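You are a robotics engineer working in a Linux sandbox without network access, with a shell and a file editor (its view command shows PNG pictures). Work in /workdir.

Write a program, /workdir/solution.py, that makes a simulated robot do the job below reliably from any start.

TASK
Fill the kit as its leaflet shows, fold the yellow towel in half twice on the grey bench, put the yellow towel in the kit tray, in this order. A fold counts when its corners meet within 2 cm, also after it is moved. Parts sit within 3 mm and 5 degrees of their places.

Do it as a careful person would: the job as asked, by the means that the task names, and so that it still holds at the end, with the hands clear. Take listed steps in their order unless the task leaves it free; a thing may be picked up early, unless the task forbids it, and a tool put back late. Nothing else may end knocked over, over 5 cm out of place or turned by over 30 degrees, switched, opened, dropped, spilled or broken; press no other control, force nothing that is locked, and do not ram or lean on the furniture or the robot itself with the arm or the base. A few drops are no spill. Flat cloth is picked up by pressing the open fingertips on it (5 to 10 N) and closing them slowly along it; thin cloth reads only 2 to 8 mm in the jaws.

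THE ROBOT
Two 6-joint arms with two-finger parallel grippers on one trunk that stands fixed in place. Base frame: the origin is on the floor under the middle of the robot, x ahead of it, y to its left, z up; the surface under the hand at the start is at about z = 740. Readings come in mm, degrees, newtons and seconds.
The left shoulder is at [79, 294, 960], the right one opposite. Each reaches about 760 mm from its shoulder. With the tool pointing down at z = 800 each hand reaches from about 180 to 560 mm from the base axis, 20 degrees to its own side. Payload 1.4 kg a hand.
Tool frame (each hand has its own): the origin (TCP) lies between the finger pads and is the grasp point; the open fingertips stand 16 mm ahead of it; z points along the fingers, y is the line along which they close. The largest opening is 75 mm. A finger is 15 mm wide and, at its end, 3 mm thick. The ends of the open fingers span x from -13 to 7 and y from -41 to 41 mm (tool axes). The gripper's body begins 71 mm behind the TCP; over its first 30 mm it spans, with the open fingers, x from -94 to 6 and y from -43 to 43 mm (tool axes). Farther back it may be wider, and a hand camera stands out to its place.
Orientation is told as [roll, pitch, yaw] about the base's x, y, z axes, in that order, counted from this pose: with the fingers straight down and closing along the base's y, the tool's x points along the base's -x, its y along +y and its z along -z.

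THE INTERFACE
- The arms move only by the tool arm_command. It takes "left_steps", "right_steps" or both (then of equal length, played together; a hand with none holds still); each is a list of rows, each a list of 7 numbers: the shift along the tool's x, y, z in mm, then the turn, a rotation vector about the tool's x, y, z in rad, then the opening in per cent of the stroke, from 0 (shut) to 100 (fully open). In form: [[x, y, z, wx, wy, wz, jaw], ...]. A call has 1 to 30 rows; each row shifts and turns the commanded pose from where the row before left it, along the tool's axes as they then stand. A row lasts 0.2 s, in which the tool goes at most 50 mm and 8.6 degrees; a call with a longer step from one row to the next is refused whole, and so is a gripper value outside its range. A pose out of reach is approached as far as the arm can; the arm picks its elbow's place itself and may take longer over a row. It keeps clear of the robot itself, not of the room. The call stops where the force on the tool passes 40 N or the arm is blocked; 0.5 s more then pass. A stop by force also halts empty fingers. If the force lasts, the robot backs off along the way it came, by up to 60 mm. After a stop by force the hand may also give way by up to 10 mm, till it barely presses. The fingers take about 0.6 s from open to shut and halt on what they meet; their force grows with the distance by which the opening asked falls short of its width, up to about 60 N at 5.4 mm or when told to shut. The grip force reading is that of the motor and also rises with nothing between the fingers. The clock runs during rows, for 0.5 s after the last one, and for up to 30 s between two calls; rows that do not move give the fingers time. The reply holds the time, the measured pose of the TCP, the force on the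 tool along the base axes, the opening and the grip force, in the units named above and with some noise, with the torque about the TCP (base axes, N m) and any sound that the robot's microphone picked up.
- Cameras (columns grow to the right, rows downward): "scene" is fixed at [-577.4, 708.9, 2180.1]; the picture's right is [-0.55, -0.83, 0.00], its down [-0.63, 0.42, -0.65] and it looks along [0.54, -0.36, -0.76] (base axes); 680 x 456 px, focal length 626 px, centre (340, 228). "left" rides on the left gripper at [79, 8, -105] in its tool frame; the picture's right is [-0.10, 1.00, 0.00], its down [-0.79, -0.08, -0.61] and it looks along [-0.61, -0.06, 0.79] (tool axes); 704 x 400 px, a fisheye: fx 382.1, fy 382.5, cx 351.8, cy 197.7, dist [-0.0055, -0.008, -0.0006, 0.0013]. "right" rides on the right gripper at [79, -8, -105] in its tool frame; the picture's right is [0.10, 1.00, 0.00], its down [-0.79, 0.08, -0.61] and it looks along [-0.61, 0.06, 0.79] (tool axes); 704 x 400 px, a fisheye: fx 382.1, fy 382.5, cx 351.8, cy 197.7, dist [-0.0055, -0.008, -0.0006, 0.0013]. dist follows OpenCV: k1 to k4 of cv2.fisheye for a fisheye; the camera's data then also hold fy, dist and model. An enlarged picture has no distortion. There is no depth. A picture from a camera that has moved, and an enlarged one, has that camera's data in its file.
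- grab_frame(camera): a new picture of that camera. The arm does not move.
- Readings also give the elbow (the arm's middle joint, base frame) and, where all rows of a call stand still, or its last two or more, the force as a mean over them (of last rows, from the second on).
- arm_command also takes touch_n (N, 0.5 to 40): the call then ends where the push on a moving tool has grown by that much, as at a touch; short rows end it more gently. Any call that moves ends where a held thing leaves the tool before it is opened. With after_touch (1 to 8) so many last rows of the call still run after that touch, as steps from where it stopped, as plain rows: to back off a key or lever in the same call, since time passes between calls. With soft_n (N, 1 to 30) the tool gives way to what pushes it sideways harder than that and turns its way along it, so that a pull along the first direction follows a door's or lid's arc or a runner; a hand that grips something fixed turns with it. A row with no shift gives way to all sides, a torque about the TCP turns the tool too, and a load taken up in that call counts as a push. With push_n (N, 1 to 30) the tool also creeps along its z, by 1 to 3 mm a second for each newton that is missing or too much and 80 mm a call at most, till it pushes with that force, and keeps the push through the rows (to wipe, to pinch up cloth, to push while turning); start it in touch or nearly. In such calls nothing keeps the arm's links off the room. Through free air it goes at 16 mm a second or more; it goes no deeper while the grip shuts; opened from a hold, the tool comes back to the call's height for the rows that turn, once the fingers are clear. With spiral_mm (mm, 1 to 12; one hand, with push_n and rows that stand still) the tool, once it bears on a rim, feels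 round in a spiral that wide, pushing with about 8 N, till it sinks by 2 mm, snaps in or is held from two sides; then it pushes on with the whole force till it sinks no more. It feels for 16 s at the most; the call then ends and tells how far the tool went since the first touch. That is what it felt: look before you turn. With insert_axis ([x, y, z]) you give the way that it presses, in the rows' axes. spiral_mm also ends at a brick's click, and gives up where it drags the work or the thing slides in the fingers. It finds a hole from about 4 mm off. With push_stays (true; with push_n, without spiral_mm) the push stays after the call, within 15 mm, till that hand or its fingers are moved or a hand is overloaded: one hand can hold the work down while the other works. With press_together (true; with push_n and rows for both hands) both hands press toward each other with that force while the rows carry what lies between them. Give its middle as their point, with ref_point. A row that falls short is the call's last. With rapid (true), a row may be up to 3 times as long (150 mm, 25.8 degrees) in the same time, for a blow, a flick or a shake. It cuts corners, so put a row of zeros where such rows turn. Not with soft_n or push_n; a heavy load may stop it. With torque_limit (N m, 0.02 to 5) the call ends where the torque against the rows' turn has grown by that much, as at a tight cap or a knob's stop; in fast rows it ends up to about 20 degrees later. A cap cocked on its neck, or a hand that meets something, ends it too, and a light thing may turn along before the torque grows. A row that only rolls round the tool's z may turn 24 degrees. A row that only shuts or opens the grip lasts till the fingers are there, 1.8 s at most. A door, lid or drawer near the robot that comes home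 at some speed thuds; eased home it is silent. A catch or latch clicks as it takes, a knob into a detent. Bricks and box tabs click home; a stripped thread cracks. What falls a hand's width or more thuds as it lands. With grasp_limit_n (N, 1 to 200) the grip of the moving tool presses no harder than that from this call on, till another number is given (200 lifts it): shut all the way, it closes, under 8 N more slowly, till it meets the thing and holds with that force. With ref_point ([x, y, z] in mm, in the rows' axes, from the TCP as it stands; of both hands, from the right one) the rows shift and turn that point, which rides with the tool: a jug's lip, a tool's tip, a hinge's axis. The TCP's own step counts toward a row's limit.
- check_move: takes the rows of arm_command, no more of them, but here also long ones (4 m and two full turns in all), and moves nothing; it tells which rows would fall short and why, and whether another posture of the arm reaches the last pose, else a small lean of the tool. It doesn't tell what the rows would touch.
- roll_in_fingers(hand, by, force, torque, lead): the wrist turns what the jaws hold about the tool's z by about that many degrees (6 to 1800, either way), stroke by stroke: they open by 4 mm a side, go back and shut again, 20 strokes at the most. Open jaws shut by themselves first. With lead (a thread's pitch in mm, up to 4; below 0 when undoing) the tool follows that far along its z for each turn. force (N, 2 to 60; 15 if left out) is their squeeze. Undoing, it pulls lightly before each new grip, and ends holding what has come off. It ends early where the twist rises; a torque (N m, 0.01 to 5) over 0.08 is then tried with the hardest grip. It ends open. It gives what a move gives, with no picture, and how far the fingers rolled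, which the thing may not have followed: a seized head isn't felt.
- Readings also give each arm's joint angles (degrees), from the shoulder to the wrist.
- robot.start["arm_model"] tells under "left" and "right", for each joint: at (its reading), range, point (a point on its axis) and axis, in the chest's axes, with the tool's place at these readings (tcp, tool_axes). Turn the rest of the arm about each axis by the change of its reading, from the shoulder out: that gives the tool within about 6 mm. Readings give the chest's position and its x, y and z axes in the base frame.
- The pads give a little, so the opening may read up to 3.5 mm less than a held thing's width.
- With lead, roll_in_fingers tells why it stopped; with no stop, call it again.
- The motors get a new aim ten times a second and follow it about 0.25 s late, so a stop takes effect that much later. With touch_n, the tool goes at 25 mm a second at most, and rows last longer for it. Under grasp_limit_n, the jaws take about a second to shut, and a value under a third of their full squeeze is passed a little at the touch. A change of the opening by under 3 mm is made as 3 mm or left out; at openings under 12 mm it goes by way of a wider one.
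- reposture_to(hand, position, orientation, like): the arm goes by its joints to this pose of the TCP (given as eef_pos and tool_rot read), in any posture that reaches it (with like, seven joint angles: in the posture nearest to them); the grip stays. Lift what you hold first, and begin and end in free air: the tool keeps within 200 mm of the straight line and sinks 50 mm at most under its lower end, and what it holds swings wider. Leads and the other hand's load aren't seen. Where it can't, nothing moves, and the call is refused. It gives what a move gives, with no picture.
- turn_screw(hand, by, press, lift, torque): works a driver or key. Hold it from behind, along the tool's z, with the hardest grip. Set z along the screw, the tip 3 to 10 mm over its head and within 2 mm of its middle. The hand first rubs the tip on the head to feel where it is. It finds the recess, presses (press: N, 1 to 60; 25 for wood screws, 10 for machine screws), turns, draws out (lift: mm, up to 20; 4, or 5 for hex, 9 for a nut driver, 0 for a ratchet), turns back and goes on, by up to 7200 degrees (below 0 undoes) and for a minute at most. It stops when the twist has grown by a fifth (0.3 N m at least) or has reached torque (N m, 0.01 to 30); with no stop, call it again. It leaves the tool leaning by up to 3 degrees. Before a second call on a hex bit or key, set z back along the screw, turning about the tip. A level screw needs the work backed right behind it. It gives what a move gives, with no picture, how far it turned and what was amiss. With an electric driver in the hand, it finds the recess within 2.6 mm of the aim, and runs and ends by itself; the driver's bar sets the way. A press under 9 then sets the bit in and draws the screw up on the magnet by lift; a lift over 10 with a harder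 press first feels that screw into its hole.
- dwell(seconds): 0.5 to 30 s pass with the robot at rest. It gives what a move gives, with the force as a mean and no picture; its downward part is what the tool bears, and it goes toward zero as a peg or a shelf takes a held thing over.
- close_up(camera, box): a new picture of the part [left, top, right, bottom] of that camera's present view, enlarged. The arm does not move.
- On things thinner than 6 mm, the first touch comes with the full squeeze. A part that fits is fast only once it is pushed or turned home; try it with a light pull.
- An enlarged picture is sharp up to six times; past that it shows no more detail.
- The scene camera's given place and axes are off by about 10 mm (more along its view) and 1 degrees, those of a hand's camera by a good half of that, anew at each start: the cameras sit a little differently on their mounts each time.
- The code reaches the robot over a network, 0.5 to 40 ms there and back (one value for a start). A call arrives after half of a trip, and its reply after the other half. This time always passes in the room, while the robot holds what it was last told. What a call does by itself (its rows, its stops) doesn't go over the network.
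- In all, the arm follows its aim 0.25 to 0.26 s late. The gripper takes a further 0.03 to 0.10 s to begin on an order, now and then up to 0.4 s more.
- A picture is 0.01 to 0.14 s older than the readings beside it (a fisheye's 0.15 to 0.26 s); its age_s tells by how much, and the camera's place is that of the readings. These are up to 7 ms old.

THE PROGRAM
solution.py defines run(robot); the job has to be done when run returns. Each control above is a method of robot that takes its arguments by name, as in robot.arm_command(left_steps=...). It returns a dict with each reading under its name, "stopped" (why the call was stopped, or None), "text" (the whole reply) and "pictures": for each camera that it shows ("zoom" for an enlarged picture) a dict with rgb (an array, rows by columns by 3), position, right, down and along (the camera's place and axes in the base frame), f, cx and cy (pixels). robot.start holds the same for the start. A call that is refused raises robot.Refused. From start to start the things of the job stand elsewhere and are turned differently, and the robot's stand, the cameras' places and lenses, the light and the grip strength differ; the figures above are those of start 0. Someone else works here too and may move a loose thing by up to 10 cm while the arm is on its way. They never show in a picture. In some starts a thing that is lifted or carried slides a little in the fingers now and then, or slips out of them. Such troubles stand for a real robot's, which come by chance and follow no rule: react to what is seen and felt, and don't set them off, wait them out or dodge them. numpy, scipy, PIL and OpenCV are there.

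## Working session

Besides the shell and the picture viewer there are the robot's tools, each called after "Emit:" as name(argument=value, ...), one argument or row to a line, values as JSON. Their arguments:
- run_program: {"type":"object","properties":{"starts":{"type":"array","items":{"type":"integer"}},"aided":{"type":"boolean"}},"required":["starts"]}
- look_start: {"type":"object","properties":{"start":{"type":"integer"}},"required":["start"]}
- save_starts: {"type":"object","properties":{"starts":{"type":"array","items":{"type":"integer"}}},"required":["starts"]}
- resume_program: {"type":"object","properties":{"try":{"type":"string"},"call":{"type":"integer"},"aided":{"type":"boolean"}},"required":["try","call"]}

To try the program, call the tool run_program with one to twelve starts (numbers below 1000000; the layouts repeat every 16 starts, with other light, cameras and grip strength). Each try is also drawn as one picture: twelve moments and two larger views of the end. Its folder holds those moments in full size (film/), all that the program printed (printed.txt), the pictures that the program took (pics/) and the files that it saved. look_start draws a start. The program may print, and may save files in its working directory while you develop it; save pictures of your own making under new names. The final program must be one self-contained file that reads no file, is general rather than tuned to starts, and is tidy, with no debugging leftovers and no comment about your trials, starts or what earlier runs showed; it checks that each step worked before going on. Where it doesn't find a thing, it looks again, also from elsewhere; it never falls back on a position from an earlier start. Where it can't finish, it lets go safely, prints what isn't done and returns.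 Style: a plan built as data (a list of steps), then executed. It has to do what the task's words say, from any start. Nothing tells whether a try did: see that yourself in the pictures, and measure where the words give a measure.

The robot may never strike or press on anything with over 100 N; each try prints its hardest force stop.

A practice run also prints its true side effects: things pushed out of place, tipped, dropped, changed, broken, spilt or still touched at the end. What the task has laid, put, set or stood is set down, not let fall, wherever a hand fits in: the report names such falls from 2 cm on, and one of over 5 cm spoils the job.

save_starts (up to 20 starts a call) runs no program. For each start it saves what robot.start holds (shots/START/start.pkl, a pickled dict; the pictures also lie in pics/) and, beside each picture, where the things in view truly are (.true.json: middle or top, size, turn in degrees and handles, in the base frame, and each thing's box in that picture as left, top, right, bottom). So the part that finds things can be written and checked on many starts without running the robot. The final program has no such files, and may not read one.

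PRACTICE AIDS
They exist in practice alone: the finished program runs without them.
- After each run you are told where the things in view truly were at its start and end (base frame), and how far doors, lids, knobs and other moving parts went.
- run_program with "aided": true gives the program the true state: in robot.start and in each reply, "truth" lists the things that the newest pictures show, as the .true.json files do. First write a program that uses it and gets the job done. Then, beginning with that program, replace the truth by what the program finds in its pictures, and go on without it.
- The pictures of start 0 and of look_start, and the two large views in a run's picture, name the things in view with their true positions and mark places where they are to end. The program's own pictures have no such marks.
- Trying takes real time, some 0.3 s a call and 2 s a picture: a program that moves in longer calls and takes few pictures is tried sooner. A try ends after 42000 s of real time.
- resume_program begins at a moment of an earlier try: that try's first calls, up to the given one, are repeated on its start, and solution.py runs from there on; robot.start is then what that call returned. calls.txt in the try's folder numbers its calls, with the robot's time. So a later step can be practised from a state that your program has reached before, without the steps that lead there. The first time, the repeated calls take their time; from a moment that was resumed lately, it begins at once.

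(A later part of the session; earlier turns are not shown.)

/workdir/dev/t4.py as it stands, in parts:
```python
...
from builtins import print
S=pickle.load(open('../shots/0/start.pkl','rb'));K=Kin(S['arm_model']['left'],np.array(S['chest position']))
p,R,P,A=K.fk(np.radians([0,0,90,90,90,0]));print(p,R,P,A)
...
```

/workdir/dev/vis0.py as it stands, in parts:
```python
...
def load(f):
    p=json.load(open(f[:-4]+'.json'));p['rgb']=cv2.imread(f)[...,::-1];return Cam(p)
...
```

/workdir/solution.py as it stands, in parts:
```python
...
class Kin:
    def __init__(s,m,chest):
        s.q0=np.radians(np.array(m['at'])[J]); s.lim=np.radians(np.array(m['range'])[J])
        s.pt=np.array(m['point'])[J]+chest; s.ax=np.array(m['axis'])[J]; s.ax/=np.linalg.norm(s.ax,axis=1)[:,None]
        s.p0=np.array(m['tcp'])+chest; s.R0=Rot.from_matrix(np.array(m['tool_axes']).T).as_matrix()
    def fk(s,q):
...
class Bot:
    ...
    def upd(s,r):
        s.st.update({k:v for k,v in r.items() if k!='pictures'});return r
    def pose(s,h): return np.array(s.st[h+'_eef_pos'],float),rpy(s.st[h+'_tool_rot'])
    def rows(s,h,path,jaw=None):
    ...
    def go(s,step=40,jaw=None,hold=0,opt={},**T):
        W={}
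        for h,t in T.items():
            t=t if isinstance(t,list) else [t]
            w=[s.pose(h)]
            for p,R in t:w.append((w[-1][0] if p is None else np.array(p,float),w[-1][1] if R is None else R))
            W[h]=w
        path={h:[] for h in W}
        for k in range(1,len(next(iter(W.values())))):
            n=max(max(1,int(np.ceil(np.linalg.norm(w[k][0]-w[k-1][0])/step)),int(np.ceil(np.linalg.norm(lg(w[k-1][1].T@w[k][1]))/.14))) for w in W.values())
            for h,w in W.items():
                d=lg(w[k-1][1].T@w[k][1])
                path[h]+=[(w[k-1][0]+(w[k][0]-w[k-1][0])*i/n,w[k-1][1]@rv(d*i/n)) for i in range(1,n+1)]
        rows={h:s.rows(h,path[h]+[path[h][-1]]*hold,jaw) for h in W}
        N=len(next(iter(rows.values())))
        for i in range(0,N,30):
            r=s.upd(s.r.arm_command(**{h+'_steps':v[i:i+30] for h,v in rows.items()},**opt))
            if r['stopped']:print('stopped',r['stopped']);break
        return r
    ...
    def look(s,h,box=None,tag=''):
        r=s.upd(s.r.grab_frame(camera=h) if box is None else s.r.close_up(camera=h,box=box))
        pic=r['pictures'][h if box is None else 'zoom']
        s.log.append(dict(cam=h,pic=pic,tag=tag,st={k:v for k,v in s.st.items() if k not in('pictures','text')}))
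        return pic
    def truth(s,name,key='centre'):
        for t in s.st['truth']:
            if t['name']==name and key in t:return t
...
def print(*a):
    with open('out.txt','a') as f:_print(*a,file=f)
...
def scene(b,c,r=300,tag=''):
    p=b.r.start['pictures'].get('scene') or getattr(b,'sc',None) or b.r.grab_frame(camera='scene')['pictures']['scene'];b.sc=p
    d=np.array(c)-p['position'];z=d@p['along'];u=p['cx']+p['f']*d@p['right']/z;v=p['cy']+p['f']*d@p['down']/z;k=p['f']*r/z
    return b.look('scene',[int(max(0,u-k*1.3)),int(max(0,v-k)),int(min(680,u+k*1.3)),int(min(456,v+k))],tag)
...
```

View /workdir/dev/v.png

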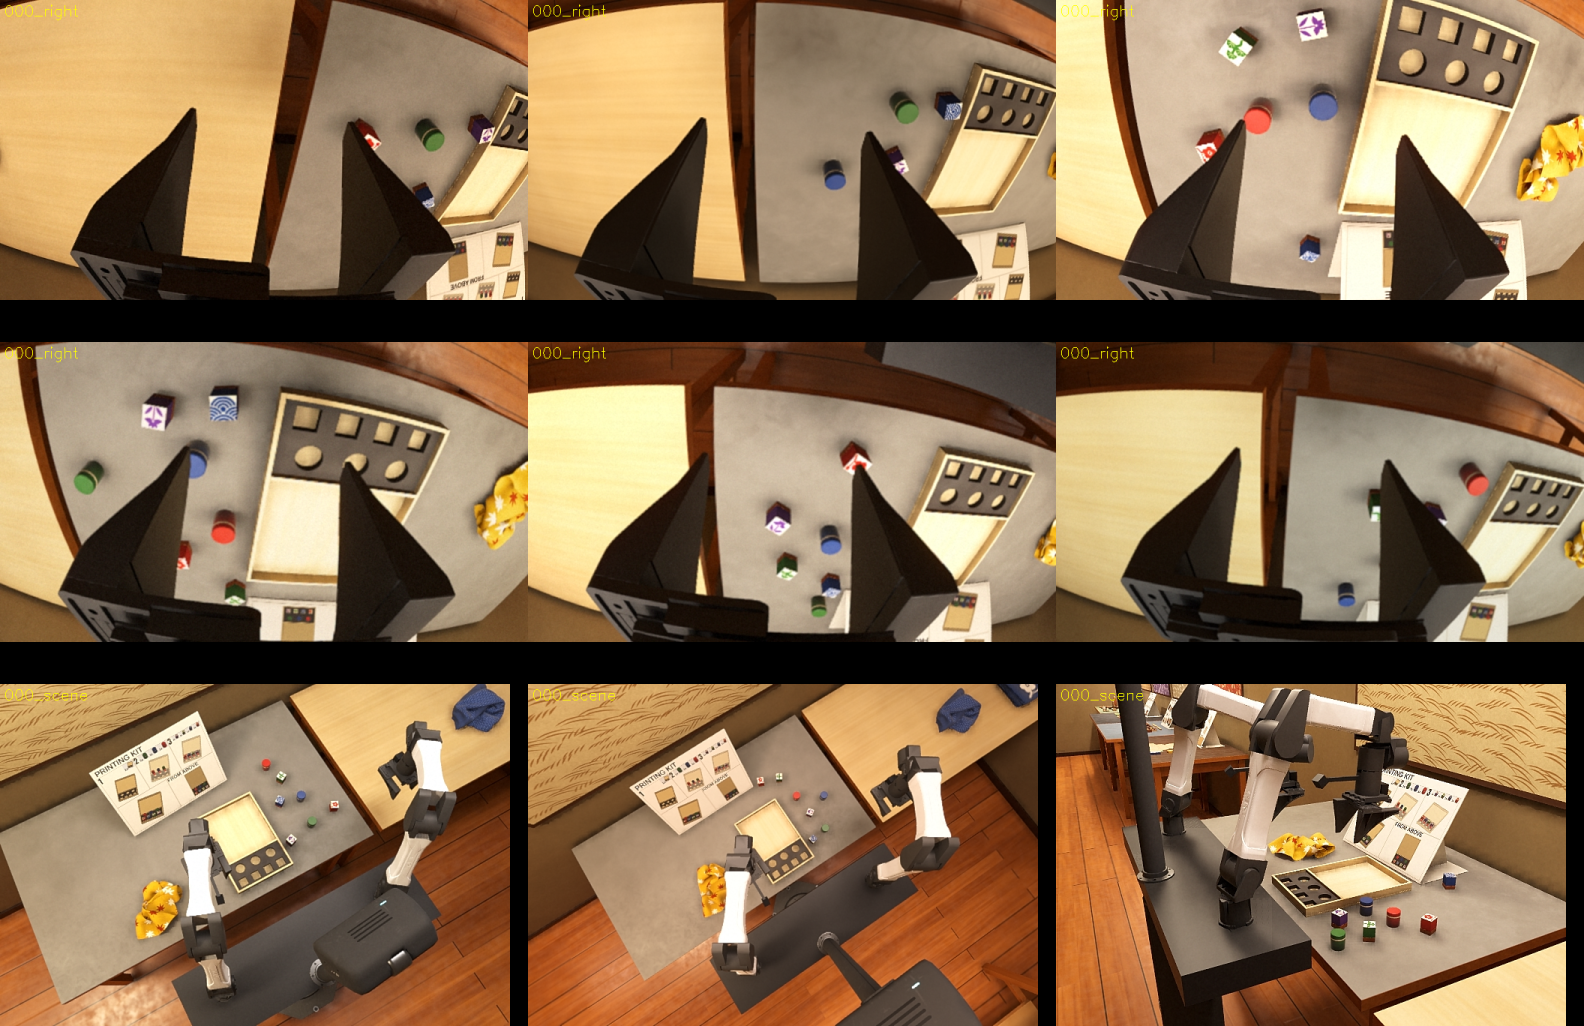

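```bash
mkdir -p /workdir/src && cd /workdir/src && cat > a_base.py <<'E'
"""Fill the printing kit, fold the yellow towel twice and lay it in the kit tray.

Lengths are in mm. Places are given in the bench frame: its origin lies on the bench under the
middle of the tray as first found, x points to the tray's empty bay, y to the left and z up.
"""
import itertools
from dataclasses import dataclass

import cv2
import numpy as np
from scipy import ndimage
from scipy.optimize import least_squares, linear_sum_assignment
from scipy.spatial.transform import Rotation

HANDS = ("left", "right")
BENCH_HEIGHT = 740.0
STROKE = 75.0
FINGERTIP = 16.0
UP = np.array([0.0, 0.0, 1.0])
FINGERS_DOWN = np.diag([-1.0, 1.0, -1.0])


class Failure(Exception):
    """A step that could not be done."""


# ---------------------------------------------------------------- geometry

def turn(vector):
    return Rotation.from_rotvec(vector).as_matrix()


def turn_vector(matrix):
    return Rotation.from_matrix(matrix).as_rotvec()


def yawed(degrees):
    return turn(np.radians(degrees) * UP)


def pose(position, axes=np.eye(3)):
    position = np.asarray(position, float)
    result = np.zeros(position.shape[:-1] + (4, 4))
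    result[..., :3, :3], result[..., :3, 3], result[..., 3, 3] = axes, position, 1
    return result


def twist(values):
    """The pose made of a shift and a rotation vector in degrees."""
    return pose(values[:3], turn(np.radians(values[3:])))


def inverse(frame):
    return np.linalg.inv(frame)


def apply(frame, points):
    return np.asarray(points, float) @ frame[:3, :3].T + frame[:3, 3]


def apply_each(frames, points):
    return points @ np.swapaxes(frames[..., :3, :3], -1, -2) + frames[..., None, :3, 3]


def shifted(frame, shift):
    return pose(shift) @ frame


def at_height(frame, z):
    return shifted(frame, (z - frame[2, 3]) * UP)


def blend(first, second, share):
    axes = first[:3, :3] @ turn(share * turn_vector(first[:3, :3].T @ second[:3, :3]))
    return pose(first[:3, 3] + share * (second[:3, 3] - first[:3, 3]), axes)


def gap(first, second):
    """Distance and angle (degrees) between two poses."""
    step = inverse(first) @ second
    return length(step[:3, 3]), np.degrees(length(turn_vector(step[:3, :3])))


def length(vector):
    return np.linalg.norm(vector, axis=-1)


def unit(vector):
    return vector / (length(vector)[..., None] + 1e-12)


def left_of(vector):
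    return np.stack([-vector[..., 1], vector[..., 0]], -1)


def heading(vector):
    return np.degrees(np.arctan2(vector[..., 1], vector[..., 0]))


def toward(degrees):
    return np.stack([np.cos(np.radians(degrees)), np.sin(np.radians(degrees))], -1)


def wrapped(degrees, period=360):
    return (degrees + period / 2) % period - period / 2


def raised(xy, z=0.0):
    xy = np.asarray(xy, float)[..., :2]
    return np.concatenate([xy, np.full(xy.shape[:-1] + (1,), z)], -1)


def levelled(frame):
    """The frame as it would stand upright on the bench."""
    return pose(raised(frame[:3, 3]), yawed(heading(frame[:3, 0])))


def grid(low, high, step):
    xs, ys = (np.arange(a, b + step / 2, step) for a, b in zip(low, high))
    return np.stack(np.meshgrid(xs, ys, indexing="ij"), -1)


def hand_axes(yaw, lean=0.0, roll=0.0):
    """Fingers down, closing across `yaw`; they lean toward `yaw` and roll toward its left."""
    return Rotation.from_euler("ZXY", [yaw, roll, -lean], degrees=True).as_matrix() @ FINGERS_DOWN


# ---------------------------------------------------------------- cameras

def sample(image, pixels, outside=0):
    pixels = np.asarray(pixels, np.float32)
    rows = pixels.reshape(-1, 1, 2) if pixels.ndim == 2 else pixels
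    values = cv2.remap(image, rows[..., 0], rows[..., 1], cv2.INTER_LINEAR, borderValue=outside)
    return values[:, 0] if pixels.ndim == 2 else values


def gripper_hulls(opening):
    """Corner points of both fingers and of their rail, in the tool frame."""
    inner = opening / 2
    finger = np.array([[7, inner, 16], [7, inner + 3, 16], [-13, inner, 16], [-13, inner + 3, 16],
                       [7, inner, -52], [7, inner + 28, -52], [-58, inner, -52], [-58, inner + 28, -52]])
    half = max(inner + 28, 45)
    rail = np.array(list(itertools.product((7, -94), np.linspace(-half, half, 5), (-56, -100))))
    return [finger, finger * [1, -1, 1], rail]


class View:
    """A picture with its lens and its camera's pose."""

    def __init__(self, picture, frame=None):
        axes = np.array([picture["right"], picture["down"], picture["along"]]).T
        self.read_frame = pose(picture["position"], turn(turn_vector(axes)))
        self.frame = self.read_frame if frame is None else frame
        self.rgb = np.asarray(picture["rgb"], np.uint8)
        self.size = np.array(self.rgb.shape[1::-1])
        self.focal = np.array([picture["f"], picture.get("fy", picture["f"])])
        self.centre = np.array([picture["cx"], picture["cy"]]) - 0.5
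        self.fisheye = np.r_[picture["dist"][::-1], 1] if picture.get("model") == "fisheye" else None
        self.clear = np.ones(self.rgb.shape[:2], np.float32)

    @property
    def eye(self):
        return self.frame[:3, 3]

    def pixels(self, local):
        """Pixels of points given in the camera's own axes."""
        if self.fisheye is None:
            return local[..., :2] / np.maximum(local[..., 2:], 1.0) * self.focal + self.centre
        angle = np.arctan2(length(local[..., :2]), local[..., 2])[..., None]
        return unit(local[..., :2]) * angle * np.polyval(self.fisheye, angle ** 2) * self.focal + self.centre

    def project(self, points):
        return self.pixels(apply(inverse(self.frame), points))

    def rays(self, pixels):
        flat = (np.asarray(pixels, float) - self.centre) / self.focal
        radius = length(flat)[..., None]
        angle = np.arctan(radius)
        for _ in range(0 if self.fisheye is None else 6):
            angle = radius / np.polyval(self.fisheye, angle ** 2)
        return np.concatenate([unit(flat) * np.sin(angle), np.cos(angle)], -1) @ self.frame[:3, :3].T

    def onto(self, pixels, z):
        rays = self.rays(pixels)
        return self.eye + rays * (z - self.eye[2]) / np.minimum(rays[..., 2:], -1e-3)

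    def hide(self, points, margin):
        """Mark the outline of these points as hidden."""
        hull = cv2.convexHull(np.clip(self.project(points), -9000, 9000).astype(np.int32))
        cv2.fillConvexPoly(self.clear, hull, 0)
        cv2.polylines(self.clear, [hull], True, 0, max(1, int(2 * margin)))

    def colours(self, points):
        """The colour seen at each point, and whether the point is in plain view."""
        pixels = self.project(points)
        return sample(self.rgb, pixels), sample(self.clear, pixels) > 0.99


# ---------------------------------------------------------------- arms

class Arm:
    """Kinematics of one arm, with the errors of its readings as learnt from its camera.

    Angles are those of the six moving joints in radians, counted from a straight, level arm.
    """

    JOINTS = [0, 1, 3, 4, 5, 6]
    # Expected size of the errors: stand (mm, degrees), joints 2 to 6, camera mount, sag.
    ERROR_SIZE = np.array([60, 60, 4, 0.5, 0.5, 10, 0.5, 0.7, 3, 3, 3, 6, 6, 6, 0.5, 0.5, 0.5,
                           0.4, 0.4, 0.4, 0.3])
    USUAL_SAG = np.array([0.2, 0.0, 1.0, 0.5])

    def __init__(self, hand, start):
        model = start["arm_model"][hand]
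        chest = np.array(start["chest position"])
        points = np.array(model["point"])[self.JOINTS] + chest
        tool = pose(model["tcp"] + chest, turn(turn_vector(np.array(model["tool_axes"]).T)))
        wrist = points[5] + tool[:3, 2] * ((points[4] - points[5]) @ tool[:3, 2])
        self.hand = hand
        self.pivot = raised(points[0], points[1][2])
        self.links = length(np.diff([self.pivot, *points[1:4], wrist], axis=0))
        self.wrist = apply(inverse(tool), wrist)
        zero = self.inverse_kinematics(tool) - np.radians(np.array(model["at"])[self.JOINTS])
        self.limits = np.radians(np.array(model["range"])[self.JOINTS]).T + zero
        self.lens = View(start["pictures"][hand])
        self.jaw = STROKE
        self.note(start)
        self.read_mount = inverse(self.read_tool) @ self.lens.read_frame
        self.rough_stand = pose(-BENCH_HEIGHT * UP)
        self.set_errors(np.zeros(len(self.ERROR_SIZE)))
        self.calibrated = False

    def note(self, reply):
        if self.hand + "_eef_pos" in reply:
            axes = Rotation.from_euler("xyz", reply[self.hand + "_tool_rot"], degrees=True).as_matrix()
            self.read_tool = pose(reply[self.hand + "_eef_pos"], axes @ FINGERS_DOWN)
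            self.width = reply[self.hand + "_width"]

    def set_errors(self, errors):
        self.errors = errors
        self.stand = self.rough_stand @ pose(self.pivot) @ twist(errors[:6]) @ pose(-self.pivot)
        self.offsets = np.radians(np.r_[0, errors[6:11]])
        self.mount = self.read_mount @ twist(errors[11:17])
        self.sag = np.radians(self.USUAL_SAG + errors[17:])

    def inverse_kinematics(self, tool):
        wrist = tool[..., :3, :3] @ self.wrist + tool[..., :3, 3] - self.pivot
        azimuth = np.arctan2(wrist[..., 1], wrist[..., 0])
        axes = turn(-azimuth[..., None] * UP) @ tool[..., :3, :3] @ FINGERS_DOWN
        pitch = np.arctan2(axes[..., 0, 2], axes[..., 2, 2]) + np.pi / 2
        offset, upper, fore, hand = self.links
        out = length(wrist[..., :2]) - offset - hand * np.cos(pitch)
        down = -wrist[..., 2] - hand * np.sin(pitch)
        elbow = np.arccos(np.clip((out ** 2 + down ** 2 - upper ** 2 - fore ** 2) / (2 * upper * fore), -1, 1))
        shoulder = np.arctan2(down, out) - np.arctan2(fore * np.sin(elbow), upper + fore * np.cos(elbow))
        return np.stack([-azimuth, shoulder, elbow, pitch - shoulder - elbow,
                         -np.arcsin(np.clip(axes[..., 1, 2], -1, 1)),
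                         np.arctan2(axes[..., 1, 0], axes[..., 1, 1])], -1)

    def forward_kinematics(self, angles):
        slopes = np.cumsum(angles[..., 1:4], -1)
        out, down = self.links[0] + np.cos(slopes) @ self.links[1:], np.sin(slopes) @ self.links[1:]
        wrist = np.stack([out * np.cos(angles[..., 0]), -out * np.sin(angles[..., 0]), -down], -1)
        hand = Rotation.from_euler("YXZ", np.concatenate([slopes[..., 2:] - np.pi / 2, angles[..., 4:]], -1))
        axes = turn(-angles[..., :1] * UP) @ hand.as_matrix() @ FINGERS_DOWN
        return pose(self.pivot + wrist - axes @ self.wrist, axes)

    def deviation(self, angles):
        """True joint angles less the read ones."""
        levers = np.cos(np.cumsum(angles[..., 1:4], -1))
        side, pitch = angles[..., 4], angles[..., 1:4].sum(-1)
        loads = np.stack([levers @ [1, 0.7, 0.3] - 1, levers[..., 1:] @ [1, 0.4] - 1,
                          levers[..., 2] * (0.4 + 0.6 * np.cos(side)), -np.sin(side) * np.sin(pitch)], -1)
        result = np.zeros_like(angles) + self.offsets
        result[..., 1:5] += self.sag * loads
        return result

    def true_pose(self, read_tool):
        angles = self.inverse_kinematics(read_tool)
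        return self.stand @ self.forward_kinematics(angles + self.deviation(angles))

    def angles_for(self, tool):
        """The joint readings at which the tool truly has this pose."""
        angles = self.inverse_kinematics(inverse(self.stand) @ tool)
        return angles - self.deviation(angles - self.deviation(angles))

    def slack(self, tool):
        """Degrees left to the nearest joint limit or to a stretched elbow; negative out of reach."""
        angles = self.angles_for(np.asarray(tool))
        room = np.minimum(angles - self.limits[0], self.limits[1] - angles).min(-1)
        return np.degrees(np.minimum(room, angles[..., 2] - np.radians(16)))

    @property
    def tool(self):
        return self.true_pose(self.read_tool)

    @property
    def shoulder(self):
        return apply(self.stand, self.pivot)

    def bearing(self, point):
        return heading(np.asarray(point)[..., :2] - self.shoulder[:2])

    def outline(self, opening):
        """Points on the outside of the hand and its camera, in the tool frame."""
        camera = self.mount[:3, 3] + np.array(list(itertools.product((-18, 22), (-20, 20), (-24, 8))))
        wrist = self.wrist + np.array(list(itertools.product((-55, 55), (-55, 55), (0,))))
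        return np.vstack(gripper_hulls(opening) + [camera, wrist])

    def calibrate(self, sightings):
        """Fit the errors to pairs of read and true camera poses; returns each pair's misfit."""
        read, true = (np.array(frames) for frames in zip(*sightings))
        if len(sightings) == 1:
            self.rough_stand = levelled(true[0]) @ inverse(levelled(read[0])) @ pose(-BENCH_HEIGHT * UP)
        ahead = pose([0, 0, 220])

        def misfits(errors):
            self.set_errors(errors)
            off = inverse(true @ ahead) @ self.true_pose(read @ inverse(self.read_mount)) @ self.mount @ ahead
            return np.c_[off[:, :3, 3] / 0.5, np.degrees(turn_vector(off[:, :3, :3])) / 0.15]

        def residuals(errors):
            return np.r_[misfits(errors).ravel(), errors / self.ERROR_SIZE]

        best = least_squares(residuals, self.errors, x_scale=self.ERROR_SIZE, method="lm", ftol=1e-4)
        return np.sqrt(np.mean(misfits(best.x) ** 2, 1))


class Rig:
    """Moves the arms and takes pictures, all in the bench frame."""

    def __init__(self, robot):
        self.robot = robot
        self.left, self.right = self.arms = [Arm(hand, robot.start) for hand in HANDS]

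    def call(self, control, **arguments):
        reply = getattr(self.robot, control)(**arguments)
        for arm in self.arms:
            arm.note(reply)
        return reply

    @staticmethod
    def rows(arm, poses, openings=None):
        """Command rows that take the hand through these poses, one row each."""
        read = np.concatenate([[arm.read_tool], arm.forward_kinematics(arm.angles_for(np.array(poses)))])
        steps = inverse(read[:-1]) @ read[1:]
        jaws = np.broadcast_to(arm.jaw if openings is None else openings, len(poses)) * 100 / STROKE
        rows = np.c_[steps[:, :3, 3], turn_vector(steps[:, :3, :3]), np.clip(jaws, 0, 100)]
        rows[(length(rows[:, :3]) < 0.02) & (length(rows[:, 3:6]) < 1e-4), :6] = 0
        return rows

    def play(self, rows, **options):
        """Send rows for one or both arms; returns why they were stopped, if they were."""
        for first in range(0, max(map(len, rows.values())), 30):
            part = {arm: np.asarray(values[first:first + 30], float) for arm, values in rows.items()}
            for arm, values in part.items():
                arm.jaw = values[-1, 6] * STROKE / 100
            steps = {arm.hand + "_steps": values.tolist() for arm, values in part.items()}
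            stopped = self.call("arm_command", **steps, **options)["stopped"]
            if stopped:
                return stopped
        return None

    def move(self, paths, step=40.0, rest=0, **options):
        """Take each arm in straight lines through its poses, the arms keeping time."""
        corners = {arm: [arm.tool, *path] for arm, path in paths.items()}
        fine = {arm: [] for arm in paths}
        for k in range(max(map(len, paths.values()))):
            spans = np.array([gap(*path[k:k + 2]) for path in corners.values()])
            count = max(1, int(np.ceil((spans / [step, 7.5]).max())))
            for arm, path in corners.items():
                fine[arm] += [blend(*path[k:k + 2], (i + 1) / count) for i in range(count)]
        return self.play({arm: self.rows(arm, path + path[-1:] * rest) for arm, path in fine.items()}, **options)

    def settle(self, goals, tolerance=1.5, tries=3):
        """Make up for what friction leaves undone."""
        for _ in range(tries):
            if all(gap(arm.tool, goal)[0] <= tolerance for arm, goal in goals.items()):
                return
            self.move({arm: [goal] for arm, goal in goals.items()}, step=15, rest=1)

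    def swing(self, arm, goal, floor=110.0):
        """Go to a pose through free air by the joints, rising above `floor` first."""
        path = [at_height(arm.tool, floor)] if arm.tool[2, 3] < floor - 10 else []
        above = at_height(goal, max(goal[2, 3], floor))
        ends = arm.angles_for(np.array([(path or [arm.tool])[0], above]))
        fine = arm.true_pose(arm.forward_kinematics(np.linspace(*np.clip(ends, *arm.limits), 300)))
        steps = inverse(fine[:-1]) @ fine[1:]
        effort = np.cumsum(np.maximum(length(steps[:, :3, 3]) / 42, length(turn_vector(steps[:, :3, :3])) / 0.11))
        marks = np.linspace(0, effort[-1], int(effort[-1]) + 2)[1:]
        path += [at_height(frame, max(frame[2, 3], floor - 10)) for frame in fine[1:][np.searchsorted(effort, marks)]]
        self.move({arm: path + [goal]}, step=47, rest=2)
        return gap(arm.tool, goal)[0] < 30

    def set_jaws(self, openings, **options):
        self.play({arm: [[0] * 6 + [100 * opening / STROKE]] * 2 for arm, opening in openings.items()}, **options)

    def park(self, arm):
        """Fold the arm away to its own side."""
        bearing = 65 if arm is self.left else -65
        place = raised(arm.pivot[:2] + 270 * toward(bearing), BENCH_HEIGHT + 220)
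        goal = arm.true_pose(pose(place, hand_axes(bearing)))
        if gap(arm.tool, goal)[0] > 40:
            self.swing(arm, goal)

    def look(self, arm, at=None):
        """A picture from the hand's camera, enlarged round the points `at` if given."""
        if at is None:
            picture = self.call("grab_frame", camera=arm.hand)["pictures"][arm.hand]
        else:
            pixels = arm.lens.pixels(apply(inverse(arm.tool @ arm.mount), at))
            low = np.clip(pixels.min(0), 0, arm.lens.size - 40)
            high = np.clip(pixels.max(0), low + 40, arm.lens.size)
            box = [int(value) for value in (*low, *high)]
            picture = self.call("close_up", camera=arm.hand, box=box)["pictures"]["zoom"]
        view = View(picture)
        view.frame = arm.tool @ arm.mount @ inverse(arm.read_tool @ arm.read_mount) @ view.read_frame
        for hull in gripper_hulls(arm.width):
            view.hide(apply(arm.tool, hull), view.focal[0] * (0.02 if arm.calibrated else 0.06))
        return view
E
cat > b_tray.py <<'E'


# ---------------------------------------------------------------- the tray

TRAY_HALF = np.array([166.0, 114.0])
TRAY_RIM, TRAY_FLOOR, TRAY_WALL = 26.0, 5.0, 6.0
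FOAM_TOP, FOAM_END = 17.0, -58.0
FOAM_MIDDLE = np.array([-109.0, 0.0, FOAM_TOP])
BAY_MIDDLE = np.array([54.0, 0.0, TRAY_FLOOR])
PART_HEIGHT = 40.0
HALF_WIDTH = {"jar": 17.0, "stamp": 14.0}
POCKET_PLAY = 1.0
POCKETS = ([("jar", np.array([-85.0, y])) for y in (64, 0, -64)]
           + [("stamp", np.array([-136.0, y])) for y in (78, 26, -26, -78)])


def section(kind, count=20):
    """Points round a jar's or a stamp's section of half width 1, with their outward normals."""
    if kind == "jar":
        points = toward(np.arange(count) * 360 / count)
        return points, points
    normals = np.repeat(toward(np.arange(4) * 90), count // 4, 0)
    return normals + np.tile(np.linspace(-0.75, 0.75, count // 4), 4)[:, None] * left_of(normals), normals


def straight_edge(first, last, z, bright_side):
    count = int(length(np.subtract(last, first)) / 6)
    return np.c_[raised(np.linspace(first, last, count), z), np.tile(raised(bright_side), (count, 1))]


def tray_edges(eye):
    """The tray's edges as seen from `eye`: rows of a point and the direction of the brighter side."""
    (x, y), (inner_x, inner_y) = TRAY_HALF, TRAY_HALF - TRAY_WALL
    lines = [([-inner_x, 4 - inner_y], [-inner_x, inner_y - 4], [-1, 0]),
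             ([FOAM_END, 4 - inner_y], [FOAM_END, inner_y - 4], [1, 0])]
    if inner_x - eye[0] > eye[2] / 4:
        lines.append(([inner_x, 6 - inner_y], [inner_x, inner_y - 6], [1, 0]))
    for side in (-1, 1):
        lines += [([4 - x, side * y], [x - 4, side * y], [0, -side]),
                  ([side * x, 4 - y], [side * x, y - 4], [-side, 0]),
                  ([4 - inner_x, side * inner_y], [FOAM_END - 4, side * inner_y], [0, side])]
        if inner_y - side * eye[1] > eye[2] / 4:
            lines.append(([FOAM_END + 15, side * inner_y], [inner_x - 8, side * inner_y], [0, side]))
    edges = [straight_edge(first, last, TRAY_RIM, bright) for first, last, bright in lines]
    for kind, middle in POCKETS:
        half = HALF_WIDTH[kind] + POCKET_PLAY
        shape, normals = section(kind)
        points = middle + half * shape
        for z, other in ((FOAM_TOP, TRAY_FLOOR), (TRAY_FLOOR, FOAM_TOP)):
            slope = (eye[:2] - points) / (eye[2] - z)
            past = np.linalg.norm(points + slope * (other - z) - middle, 2 if kind == "jar" else np.inf, axis=1)
            rim = points + slope * (TRAY_RIM - z)
            seen = (past < half - 0.3) & (abs(rim - FOAM_MIDDLE[:2]) < [49, inner_y - 2]).all(1)
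            edges.append(np.c_[raised(points, z), raised(-normals)][seen])
    return np.vstack(edges)


def edge_normals(view, frame, edges):
    """Pixels of the edge points and the direction across each edge in the picture."""
    points, sides = edges[:, :3], edges[:, 3:6]
    along = edges[:, 6:9] if edges.shape[1] > 6 else np.cross(sides, UP)
    pixels, ahead, aside = (view.project(apply(frame, points + 0.5 * step)) for step in (0, along, sides))
    across = unit(left_of(ahead - pixels))
    return pixels, across * np.sign(np.sum(across * (aside - pixels), 1))[:, None]


def seek_edges(image, clear, pixels, across, reach):
    """Offset of the strongest rise near each pixel (of the strongest change, in a colour image)."""
    offsets = np.arange(-reach - 1, reach + 1.01, 0.5)
    places = pixels[:, None] + offsets[:, None] * across[:, None]
    values = sample(image, places)
    rise, offsets = values[:, 2:] - values[:, :-2], offsets[1:-1]
    rise = length(rise) if rise.ndim == 3 else rise
    peak = np.argmax((rise * np.exp(-0.5 * (offsets / reach) ** 2))[:, 1:-1], 1) + 1
    strength = rise[np.arange(len(peak)), peak]
    weights = np.clip(rise - 0.4 * strength[:, None], 0, None) * (abs(offsets - offsets[peak, None]) < 2.1)
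    visible = sample(clear, places).min(1) > 0.99
    return weights @ offsets / (weights.sum(1) + 1e-9), visible & (strength > 5), visible


def fit_edges(view, image, frame, model, reaches, freedom, close=0.8):
    """Move `frame` till the model's edges lie on those of the image.

    `freedom` tells how far each shift and turn of the frame may be expected to go. Returns the
    frame, the number of edge points that fit within `close` pixels and their share of those in view.
    """
    guess, change = frame, np.zeros(6)
    stiffness = np.diag(0.1 / np.maximum(freedom, 1e-4) ** 2)
    for reach in reaches:
        edges = model(apply(inverse(frame), view.eye))
        pixels, across = edge_normals(view, frame, edges)
        offsets, found, visible = seek_edges(image, view.clear, pixels, across, reach)
        if found.sum() < 12:
            return guess, 0, 0.0
        points, across, aims = edges[found, :3], across[found], (pixels + across * offsets[:, None])[found]
        for _ in range(3):
            trials = [guess @ twist(change + step) for step in np.vstack([np.zeros(6), 0.01 * np.eye(6)])]
            misses = np.sum((aims - view.project(apply_each(np.array(trials), points))) * across, -1)
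            slopes, miss = (misses[0] - misses[1:]) / 0.01, misses[0]
            weighted = slopes / (1 + (4 * miss / reach) ** 2)
            change += np.linalg.solve(weighted @ slopes.T + stiffness, weighted @ miss - stiffness @ change)
        frame = guess @ twist(change)
    fitting = int(np.sum(abs(miss) < close))
    return frame, fitting, fitting / visible.sum()


def brightness(rgb):
    return cv2.GaussianBlur(rgb[..., :2].mean(-1).astype(np.float32), (0, 0), 0.7)


def track_tray(view, guess, reaches=(8, 5, 3, 2, 2)):
    """The tray's pose in this picture, or None if it isn't near the guess."""
    frame, fitting, share = fit_edges(view, brightness(view.rgb), guess, tray_edges, reaches, [30] * 3 + [6] * 3)
    return frame if fitting > 90 and share > 0.62 else None


def tray_template(yaw, step):
    """The dark foam with its pale rim and pockets, from above."""
    points = grid([-140, -140], [140, 140], step) @ yawed(yaw)[:2, :2] + FOAM_MIDDLE[:2]
    off = abs(points - FOAM_MIDDLE[:2]) - [51, 108]
    inside, pale = off.max(-1) < TRAY_WALL, off.max(-1) > 0
    for kind, middle in POCKETS:
        pale |= length(points - middle) < HALF_WIDTH[kind]
    template = inside * (pale - pale[inside].mean())
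    return template.astype(np.float32), inside.astype(np.float32)


def search_tray(view, step=5.0):
    """The tray's pose from anywhere in this picture, or None."""
    points = raised(grid(view.eye[:2] - 550, view.eye[:2] + 550, step), FOAM_TOP)
    colours, seen = view.colours(points)
    if not seen.any():
        return None
    plan = brightness(np.where(seen[..., None], colours, np.median(colours[seen])))
    matches = []
    for yaw in range(0, 360, 6):
        template, inside = tray_template(yaw, step)
        mean, square = (cv2.filter2D(plan ** power, -1, inside / inside.sum()) for power in (1, 2))
        score = cv2.filter2D(plan, -1, template) / np.sqrt(np.maximum(square - mean ** 2, 0) + 200)
        best = np.unravel_index(np.argmax(score), score.shape)
        matches.append((score[best], pose(points[best], yawed(yaw)) @ pose(-FOAM_MIDDLE)))
    matches.sort(key=lambda match: -match[0])
    for (_, guess), first in itertools.product(matches[:5], (8, 16)):
        frame = track_tray(view, guess, (first, first, 8, 6, 4, 3, 2, 2))
        if frame is not None:
            return frame
    return None
E
cat > c_cell.py <<'E'


# ---------------------------------------------------------------- the workplace

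class Workplace(Rig):
    """The robot together with what it knows of the bench."""

    def __init__(self, robot):
        super().__init__(robot)
        self.tray = np.eye(4)
        self.leaflet = None
        self.random = np.random.default_rng(0)

    def leaflet_room(self, points):
        """Distance of points from the leaflet; till it is found, from all the space behind the tray."""
        if self.leaflet is None:
            return TRAY_HALF[0] + 0.25 * points[..., 2] - points[..., 0]
        frame, half_width = self.leaflet
        x, y, z = np.moveaxis(apply(inverse(frame), points), -1, 0)
        return np.max([0.3 * z - x, abs(y) - half_width, z - 275], 0)

    def trunk_room(self, arm, points):
        """Distance of points from the robot's own platform."""
        x, y, z = np.moveaxis(apply(inverse(arm.stand), points), -1, 0)
        return np.maximum(x - 150, np.maximum(abs(y) - 400, 0 * z) - 1000 * (abs(y) < 400))

    def lookouts(self, arm, count=12000):
        """A random choice of tool poses in free air from which the camera can look round."""
        bearing = np.radians(self.random.uniform(-110, 110, count))
        reach, z = self.random.uniform(170, 560, count), self.random.uniform(110, 400, count)
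        places = np.c_[arm.pivot[:2] + reach[:, None] * toward(np.degrees(bearing)), BENCH_HEIGHT + z]
        wrists = self.random.uniform([-45, -45, -110], [20, 45, 110], (count, 3))
        axes = turn(bearing[:, None] * UP) @ Rotation.from_euler("YXZ", wrists, degrees=True).as_matrix()
        tools = arm.stand @ pose(places, axes @ FINGERS_DOWN)
        tools = tools[arm.slack(tools) > 5]
        points = apply_each(tools, arm.outline(arm.width))
        free = (points[..., 2] > 90) & (self.leaflet_room(points) > 45) & (self.trunk_room(arm, points) > 15)
        return tools[free.all(1)]

    @staticmethod
    def in_sight(arm, tools, points, border=12):
        """For each tool pose, which of the points its camera would have in plain view."""
        lens = arm.lens
        lens.frame, lens.clear = arm.mount, np.ones_like(lens.clear)
        for hull in gripper_hulls(arm.width):
            lens.hide(hull, border + 8)
        pixels = lens.pixels(apply_each(inverse(tools @ arm.mount), points))
        inside = ((pixels > border) & (pixels < lens.size - border)).all(-1)
        columns, rows = np.moveaxis(np.clip(pixels, 0, lens.size - 1).astype(int), -1, 0)
        return inside & (lens.clear[rows, columns] > 0)


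def find_tray(work):
    """Look round for the tray, and found the bench frame on it."""
    work.set_jaws({arm: 0 for arm in work.arms})
    work.park(work.left)
    arm = work.right
    for reach, bearing in itertools.product((260, 350), (30, -10, 55, -45)):
        place = raised(arm.shoulder[:2] + reach * toward(bearing), 230)
        work.swing(arm, pose(place, hand_axes(bearing - 25)))
        view = work.look(arm)
        tray = search_tray(view)
        if tray is not None:
            arm.calibrate([(view.read_frame, inverse(tray) @ view.frame)])
            work.left.rough_stand = arm.rough_stand
            work.left.set_errors(work.left.errors)
            return
    raise Failure("the kit tray is nowhere to be seen")


def calibrate_arm(work, hand, wanted=10):
    """Learn the arm's errors by looking at the tray from many postures."""
    arm, other = work.arms if hand == "left" else work.arms[::-1]
    work.park(other)
    marks = apply(work.tray, raised(grid([-160, -108], [-52, 108], 27), FOAM_TOP))
    sightings, visited = [], [arm.angles_for(arm.tool)]
    for _ in range(3 * wanted):
        tools = work.lookouts(arm)
        sight = (tools @ arm.mount)[:, :3, 3] - marks.mean(0)
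        tools = tools[(length(sight) < 400) & (unit(sight)[:, 2] > 0.7)]
        tools = tools[np.argsort(-work.in_sight(arm, tools, marks, 20).mean(1), kind="stable")[:60]]
        angles = arm.angles_for(tools)
        novelty = length((angles[:, None] - visited) * [2, 1, 1, 1, 1.5, 0.7]).min(1)
        visited.append(angles[np.argmax(novelty)])
        work.swing(arm, tools[np.argmax(novelty)])
        view = work.look(arm)
        tray = track_tray(view, work.tray, (14, 9, 6, 4, 3, 2, 2)) if sightings else None
        tray = search_tray(view) if tray is None else tray
        if tray is None:
            continue
        sightings.append((view.read_frame, work.tray @ inverse(tray) @ view.frame))
        misfit = arm.calibrate(sightings)
        log('cal', hand, len(sightings), misfit.round(1))
        if misfit.max() > 4:
            sightings.pop(int(np.argmax(misfit)))
            arm.calibrate(sightings)
        if len(sightings) == wanted:
            arm.calibrated = True
            return
    raise Failure(f"the {hand} arm could not be calibrated on the tray")
E
cat > ../dev/dbg.py <<'E'

import pickle, time
np.set_printoptions(precision=1,suppress=True,linewidth=200)
_T0=time.time()
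def log(*a):
    with open('out.txt','a') as f:print(f'[{getattr(Rig,"n",0)} {time.time()-_T0:.0f}s]',*a,file=f)
_call=Rig.call;Rig.n=0;Rig.truth={};VIEWS=[]
def _dcall(self,control,**k):
    r=_call(self,control,**k);Rig.n+=1;self.last=r
    for t in r.get('truth') or []:
        if 'centre' in t:Rig.truth[t['name']]=t
    if r.get('stopped') and 'touch' not in str(r['stopped']):log('STOP',r['stopped'])
    return r
Rig.call=_dcall
_look=Rig.look
def _dlook(self,arm,at=None):
    v=_look(self,arm,at);d=dict(v.__dict__);d['clear']=(v.clear>0);VIEWS.append(dict(view=d,n=Rig.n,hand=arm.hand,tool=arm.tool,width=arm.width,truth=dict(Rig.truth),tag=getattr(self,'tag','')));return v
Rig.look=_dlook
def save_state(w,f='state.pkl'):
    pickle.dump(dict(arms=[(a.rough_stand,a.errors) for a in w.arms],truth=Rig.truth,extra={k:v for k,v in w.__dict__.items() if k in('tray','leaflet','bench')}),open(f,'wb'))
def save_views():pickle.dump(VIEWS,open('views.pkl','wb'))
def load_state(w,S):
    for a,(r,e) in zip(w.arms,S['arms']):a.rough_stand=r;a.set_errors(e);a.calibrated=True
    w.__dict__.update(S['extra']);Rig.truth.update(S['truth'])
def TT():
    t=Rig.truth['kit tray'];return inverse(pose([*t['centre'][:2],740],yawed(t['yaw']+90)))
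E
cat > ../dev/m1.py <<'E'
def run(robot):
    w=Workplace(robot)
    try:
        find_tray(w);log('found')
        for h in HANDS:
            calibrate_arm(w,h)
        for a in w.arms:log(a.hand,a.errors,'stand',(inverse(TT())@a.stand@pose(a.pivot))[:3,3])
        save_state(w)
        w.tag='parts';a=w.right
        for p,y in (([-130,-270,210],0),([30,-270,200],0),([130,-270,170],0)):
            for lean in range(0,60,5):
                T=pose(p,hand_axes(a.bearing(p),lean))
                if a.slack(T)>4:break
            w.swing(a,T);w.look(a)
        w.tag='leaf'
        for p in ([-10,-120,190],[-10,0,190]):
            T=pose(p,hand_axes(10,42));log(a.slack(T));w.swing(a,T);w.look(a)
    finally:save_views()
E
cd .. && cat > mk.sh <<'E'
#!/bin/bash
cd /workdir; cat src/[a-y]_*.py dev/dbg.py "$@" > solution.py; python3 -m py_compile solution.py; cat src/[a-y]_*.py > dev/sol.py; cat >> dev/sol.py <<'F'

import pickle
np.set_printoptions(precision=1,suppress=True,linewidth=200)
def log(*a):print(*a)
def views(run):
    L=pickle.load(open(f'/workdir/runs/{run}/views.pkl','rb'))
    for l in L:
        v=View.__new__(View);v.__dict__.update(l['view']);v.clear=v.clear.astype(np.float32);l['view']=v
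    return L
def TT(truth):
    t=truth['kit tray'];return inverse(pose([*t['centre'][:2],740],yawed(t['yaw']+90)))
F
E
chmod +x mk.sh; ./mk.sh dev/m1.py; cd dev; python3 - <<'E'
from sol import *
import time
class R:pass
for s in range(16):
    r=R();r.start=pickle.load(open(f'../shots/{s}/start.pkl','rb'));w=Workplace(r);o=[]
    for a in w.arms:
        v=View(r.start['pictures'][a.hand]);v.frame=a.tool@a.mount
        for hull in gripper_hulls(a.width):v.hide(apply(a.tool,hull),23)
        t=time.time();T=search_tray(v);o.append((None if T is None else T[:3,3],round(time.time()-t,1)))
    print(s,o)
print(a.links,a.wrist,np.degrees(a.limits),gap(a.forward_kinematics(a.inverse_kinematics(a.read_tool)),a.read_tool),w.rows(a,[a.tool]),len(w.lookouts(a)))
E
```

```text
0 [(array([436.8,  -9.8,  -2.7]), 0.5), (None, 0.8)]
1 [(array([383.1,   7.9,  -5.7]), 0.6), (None, 0.8)]
2 [(None, 0.8), (None, 0.8)]
3 [(array([ 395.1, -189.4,   18.4]), 0.5), (array([ 382. , -155.7,   -1.5]), 0.5)]
4 [(array([ 400.1, -111.9,    3.7]), 0.6), (None, 0.8)]
5 [(array([369.9, -56. ,  -5.2]), 0.6), (array([403. , -39.7,   7.6]), 0.6)]
6 [(array([ 435.9, -183. ,  -13.8]), 0.6), (array([ 430.9, -200.8,  -18.1]), 0.6)]
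7 [(array([505.1,   5. ,  -2.9]), 0.6), (None, 0.8)]
8 [(array([417.1, -18.4,   2.8]), 0.7), (array([381.6,   7.3,  -2.1]), 0.5)]
9 [(array([384.6, -34.7,  -5.5]), 0.6), (array([425.4, -69.4,   1.7]), 0.5)]
10 [(array([ 453.2, -162.6,    9.1]), 0.5), (array([ 461.5, -173. ,    0.1]), 0.5)]
11 [(array([476.2, -65.5,   9.7]), 0.5), (array([505.2, -67.6, -16.9]), 0.5)]
12 [(array([390.8, -99.8,   4.8]), 0.5), (array([ 374.3, -114.3,  -15.4]), 0.6)]
13 [(array([439.5, -70.9,  12.3]), 0.5), (array([430.5, -78. ,  -3.7]), 0.6)]
14 [(array([446.5, -45.3,   8.5]), 0.5), (array([472.1, -53.1,  15.8]), 0.5)]
15 [(array([ 500.6, -116.1,    4.7]), 0.5), (array([ 501.5, -113.3,    6.9]), 0.5)]
[ 20.  264.  252.3  74. ] [ -44.1    0.  -166.3] [[-170.6 -178.   -11.8  -74.2  -87.4 -140.6]
 [ 150.4   28.   161.2  101.8   88.6   95.4]] (np.float64(1.302446348448666e-13), np.float64(9.962341508816269e-15)) [[  0.   0.   0.   0.   0.   0. 100.]] 565
```

```bash
cd /workdir/dev; python3 - <<'E'
from sol import *
class R:pass
for s in (0,3,12,15):
    r=R();r.start=pickle.load(open(f'../shots/{s}/start.pkl','rb'));w=Workplace(r)
    for a in w.arms:
        m=r.start['arm_model'][a.hand];print(s,np.degrees(a.inverse_kinematics(a.read_tool)),m['at'],r.start[a.hand+'_joint angles'],m['range'][0],m['axis'][0],m['axis'][5],m['axis'][6])
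E
```

```text
0 [ 18.7 -72.8  76.1  86.7  -0.2  18.7] [18.73, 17.17, 0.0, 89.93, 72.91, 89.77, 18.71] [18.7, 17.2, 0.0, 89.9, 72.9, 89.8, 18.7] [-148.0, 173.0] [0.0, 0.0, -1.0] [0.947, -0.3211, -0.0003] [0.0015, 0.0037, 1.0]
0 [ 34.1 -65.5  66.3  88.7  -0.8  33.9] [-34.04, 24.5, 0.0, 80.04, 74.93, 90.81, -33.86] [-34.0, 24.5, 0.0, 80.0, 74.9, 90.8, -33.9] [-148.0, 173.0] [0.0, 0.0, 1.0] [-0.8286, 0.5598, -0.0092] [-0.0004, -0.0169, -0.9999]
3 [ 47.6 -66.2  66.4  88.9   0.2  47.5] [47.67, 23.89, 0.0, 80.11, 75.17, 90.14, 47.52] [47.7, 23.9, 0.0, 80.1, 75.2, 90.1, 47.5] [-148.0, 173.0] [0.0, 0.0, -1.0] [0.6734, -0.7392, 0.0145] [-0.0116, 0.009, 0.9999]
3 [  0.9 -85.   75.8  99.1   0.2   1.4] [-0.9, 4.98, 0.0, 89.55, 85.38, 89.76, -1.36] [-0.9, 5.0, 0.0, 89.6, 85.4, 89.8, -1.4] [-148.0, 173.0] [0.0, 0.0, 1.0] [-0.9999, 0.0157, -0.0015] [0.0016, 0.0041, -1.0]
12 [ 34.6 -68.2  69.8  88.3  -0.3  34.3] [34.61, 21.8, 0.0, 83.57, 74.54, 89.72, 34.31] [34.6, 21.8, 0.0, 83.6, 74.5, 89.7, 34.3] [-148.0, 173.0] [0.0, 0.0, -1.0] [0.823, -0.568, 0.0014] [0.0016, 0.0048, 1.0]
12 [ 43.8 -86.2  86.7  89.1  -0.6  43.7] [-43.69, 3.72, 0.0, 100.6, 75.31, 90.66, -43.61] [-43.7, 3.7, 0.0, 100.6, 75.3, 90.7, -43.6] [-148.0, 173.0] [0.0, 0.0, 1.0] [-0.723, 0.6908, -0.0065] [-0.0033, -0.0128, -0.9999]
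15 [ 45.7 -69.9  72.   87.5   0.2  45.5] [45.69, 20.11, 0.0, 85.76, 73.84, 90.22, 45.53] [45.7, 20.1, 0.0, 85.8, 73.8, 90.2, 45.5] [-148.0, 173.0] [0.0, 0.0, -1.0] [0.6985, -0.7156, 0.0051] [-0.0063, 0.001, 1.0]
15 [-11.3 -83.2  88.7  84.3   0.3 -11.3] [11.3, 6.83, 0.0, 102.49, 70.55, 89.7, 11.29] [11.3, 6.8, 0.0, 102.5, 70.6, 89.7, 11.3] [-148.0, 173.0] [0.0, 0.0, 1.0] [-0.9806, -0.1959, -0.0023] [0.0012, 0.0056, -1.0]
```

```bash
cd /workdir; python3 - <<'E'
p='src/a_base.py';s=open(p).read()
s=s.replace('''        zero = self.inverse_kinematics(tool) - np.radians(np.array(model["at"])[self.JOINTS])
        self.limits = np.radians(np.array(model["range"])[self.JOINTS]).T + zero
''','''        mirrored = -np.sign(model["axis"][0][2])
        travel = np.radians(np.array(model["range"]).T - model["at"])[:, self.JOINTS]
        self.limits = self.inverse_kinematics(tool) + np.sort(travel * [mirrored, 1, 1, 1, mirrored, mirrored], 0)
''');open(p,'w').write(s)
p='src/c_cell.py';s=open(p).read()
s=s.replace('''        x, y, z = np.moveaxis(apply(inverse(arm.stand), points), -1, 0)
        return np.maximum(x - 150, np.maximum(abs(y) - 400, 0 * z) - 1000 * (abs(y) < 400))
''','''        x, y, z = np.moveaxis(apply(inverse(arm.stand), points), -1, 0)
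        platform = np.max([x - 150, abs(y) - 420, z - 930], 0)
        return np.min([platform, np.hypot(x - 60, abs(y) - 300) - 120, np.hypot(x + 100, y) - 200], 0)
''').replace("Distance of points from the robot's own platform.","Distance of points from the robot's own platform, shoulders and mast.").replace("count=12000","count=40000");open(p,'w').write(s)
E
./mk.sh dev/m1.py
```

```text
(no output)
```

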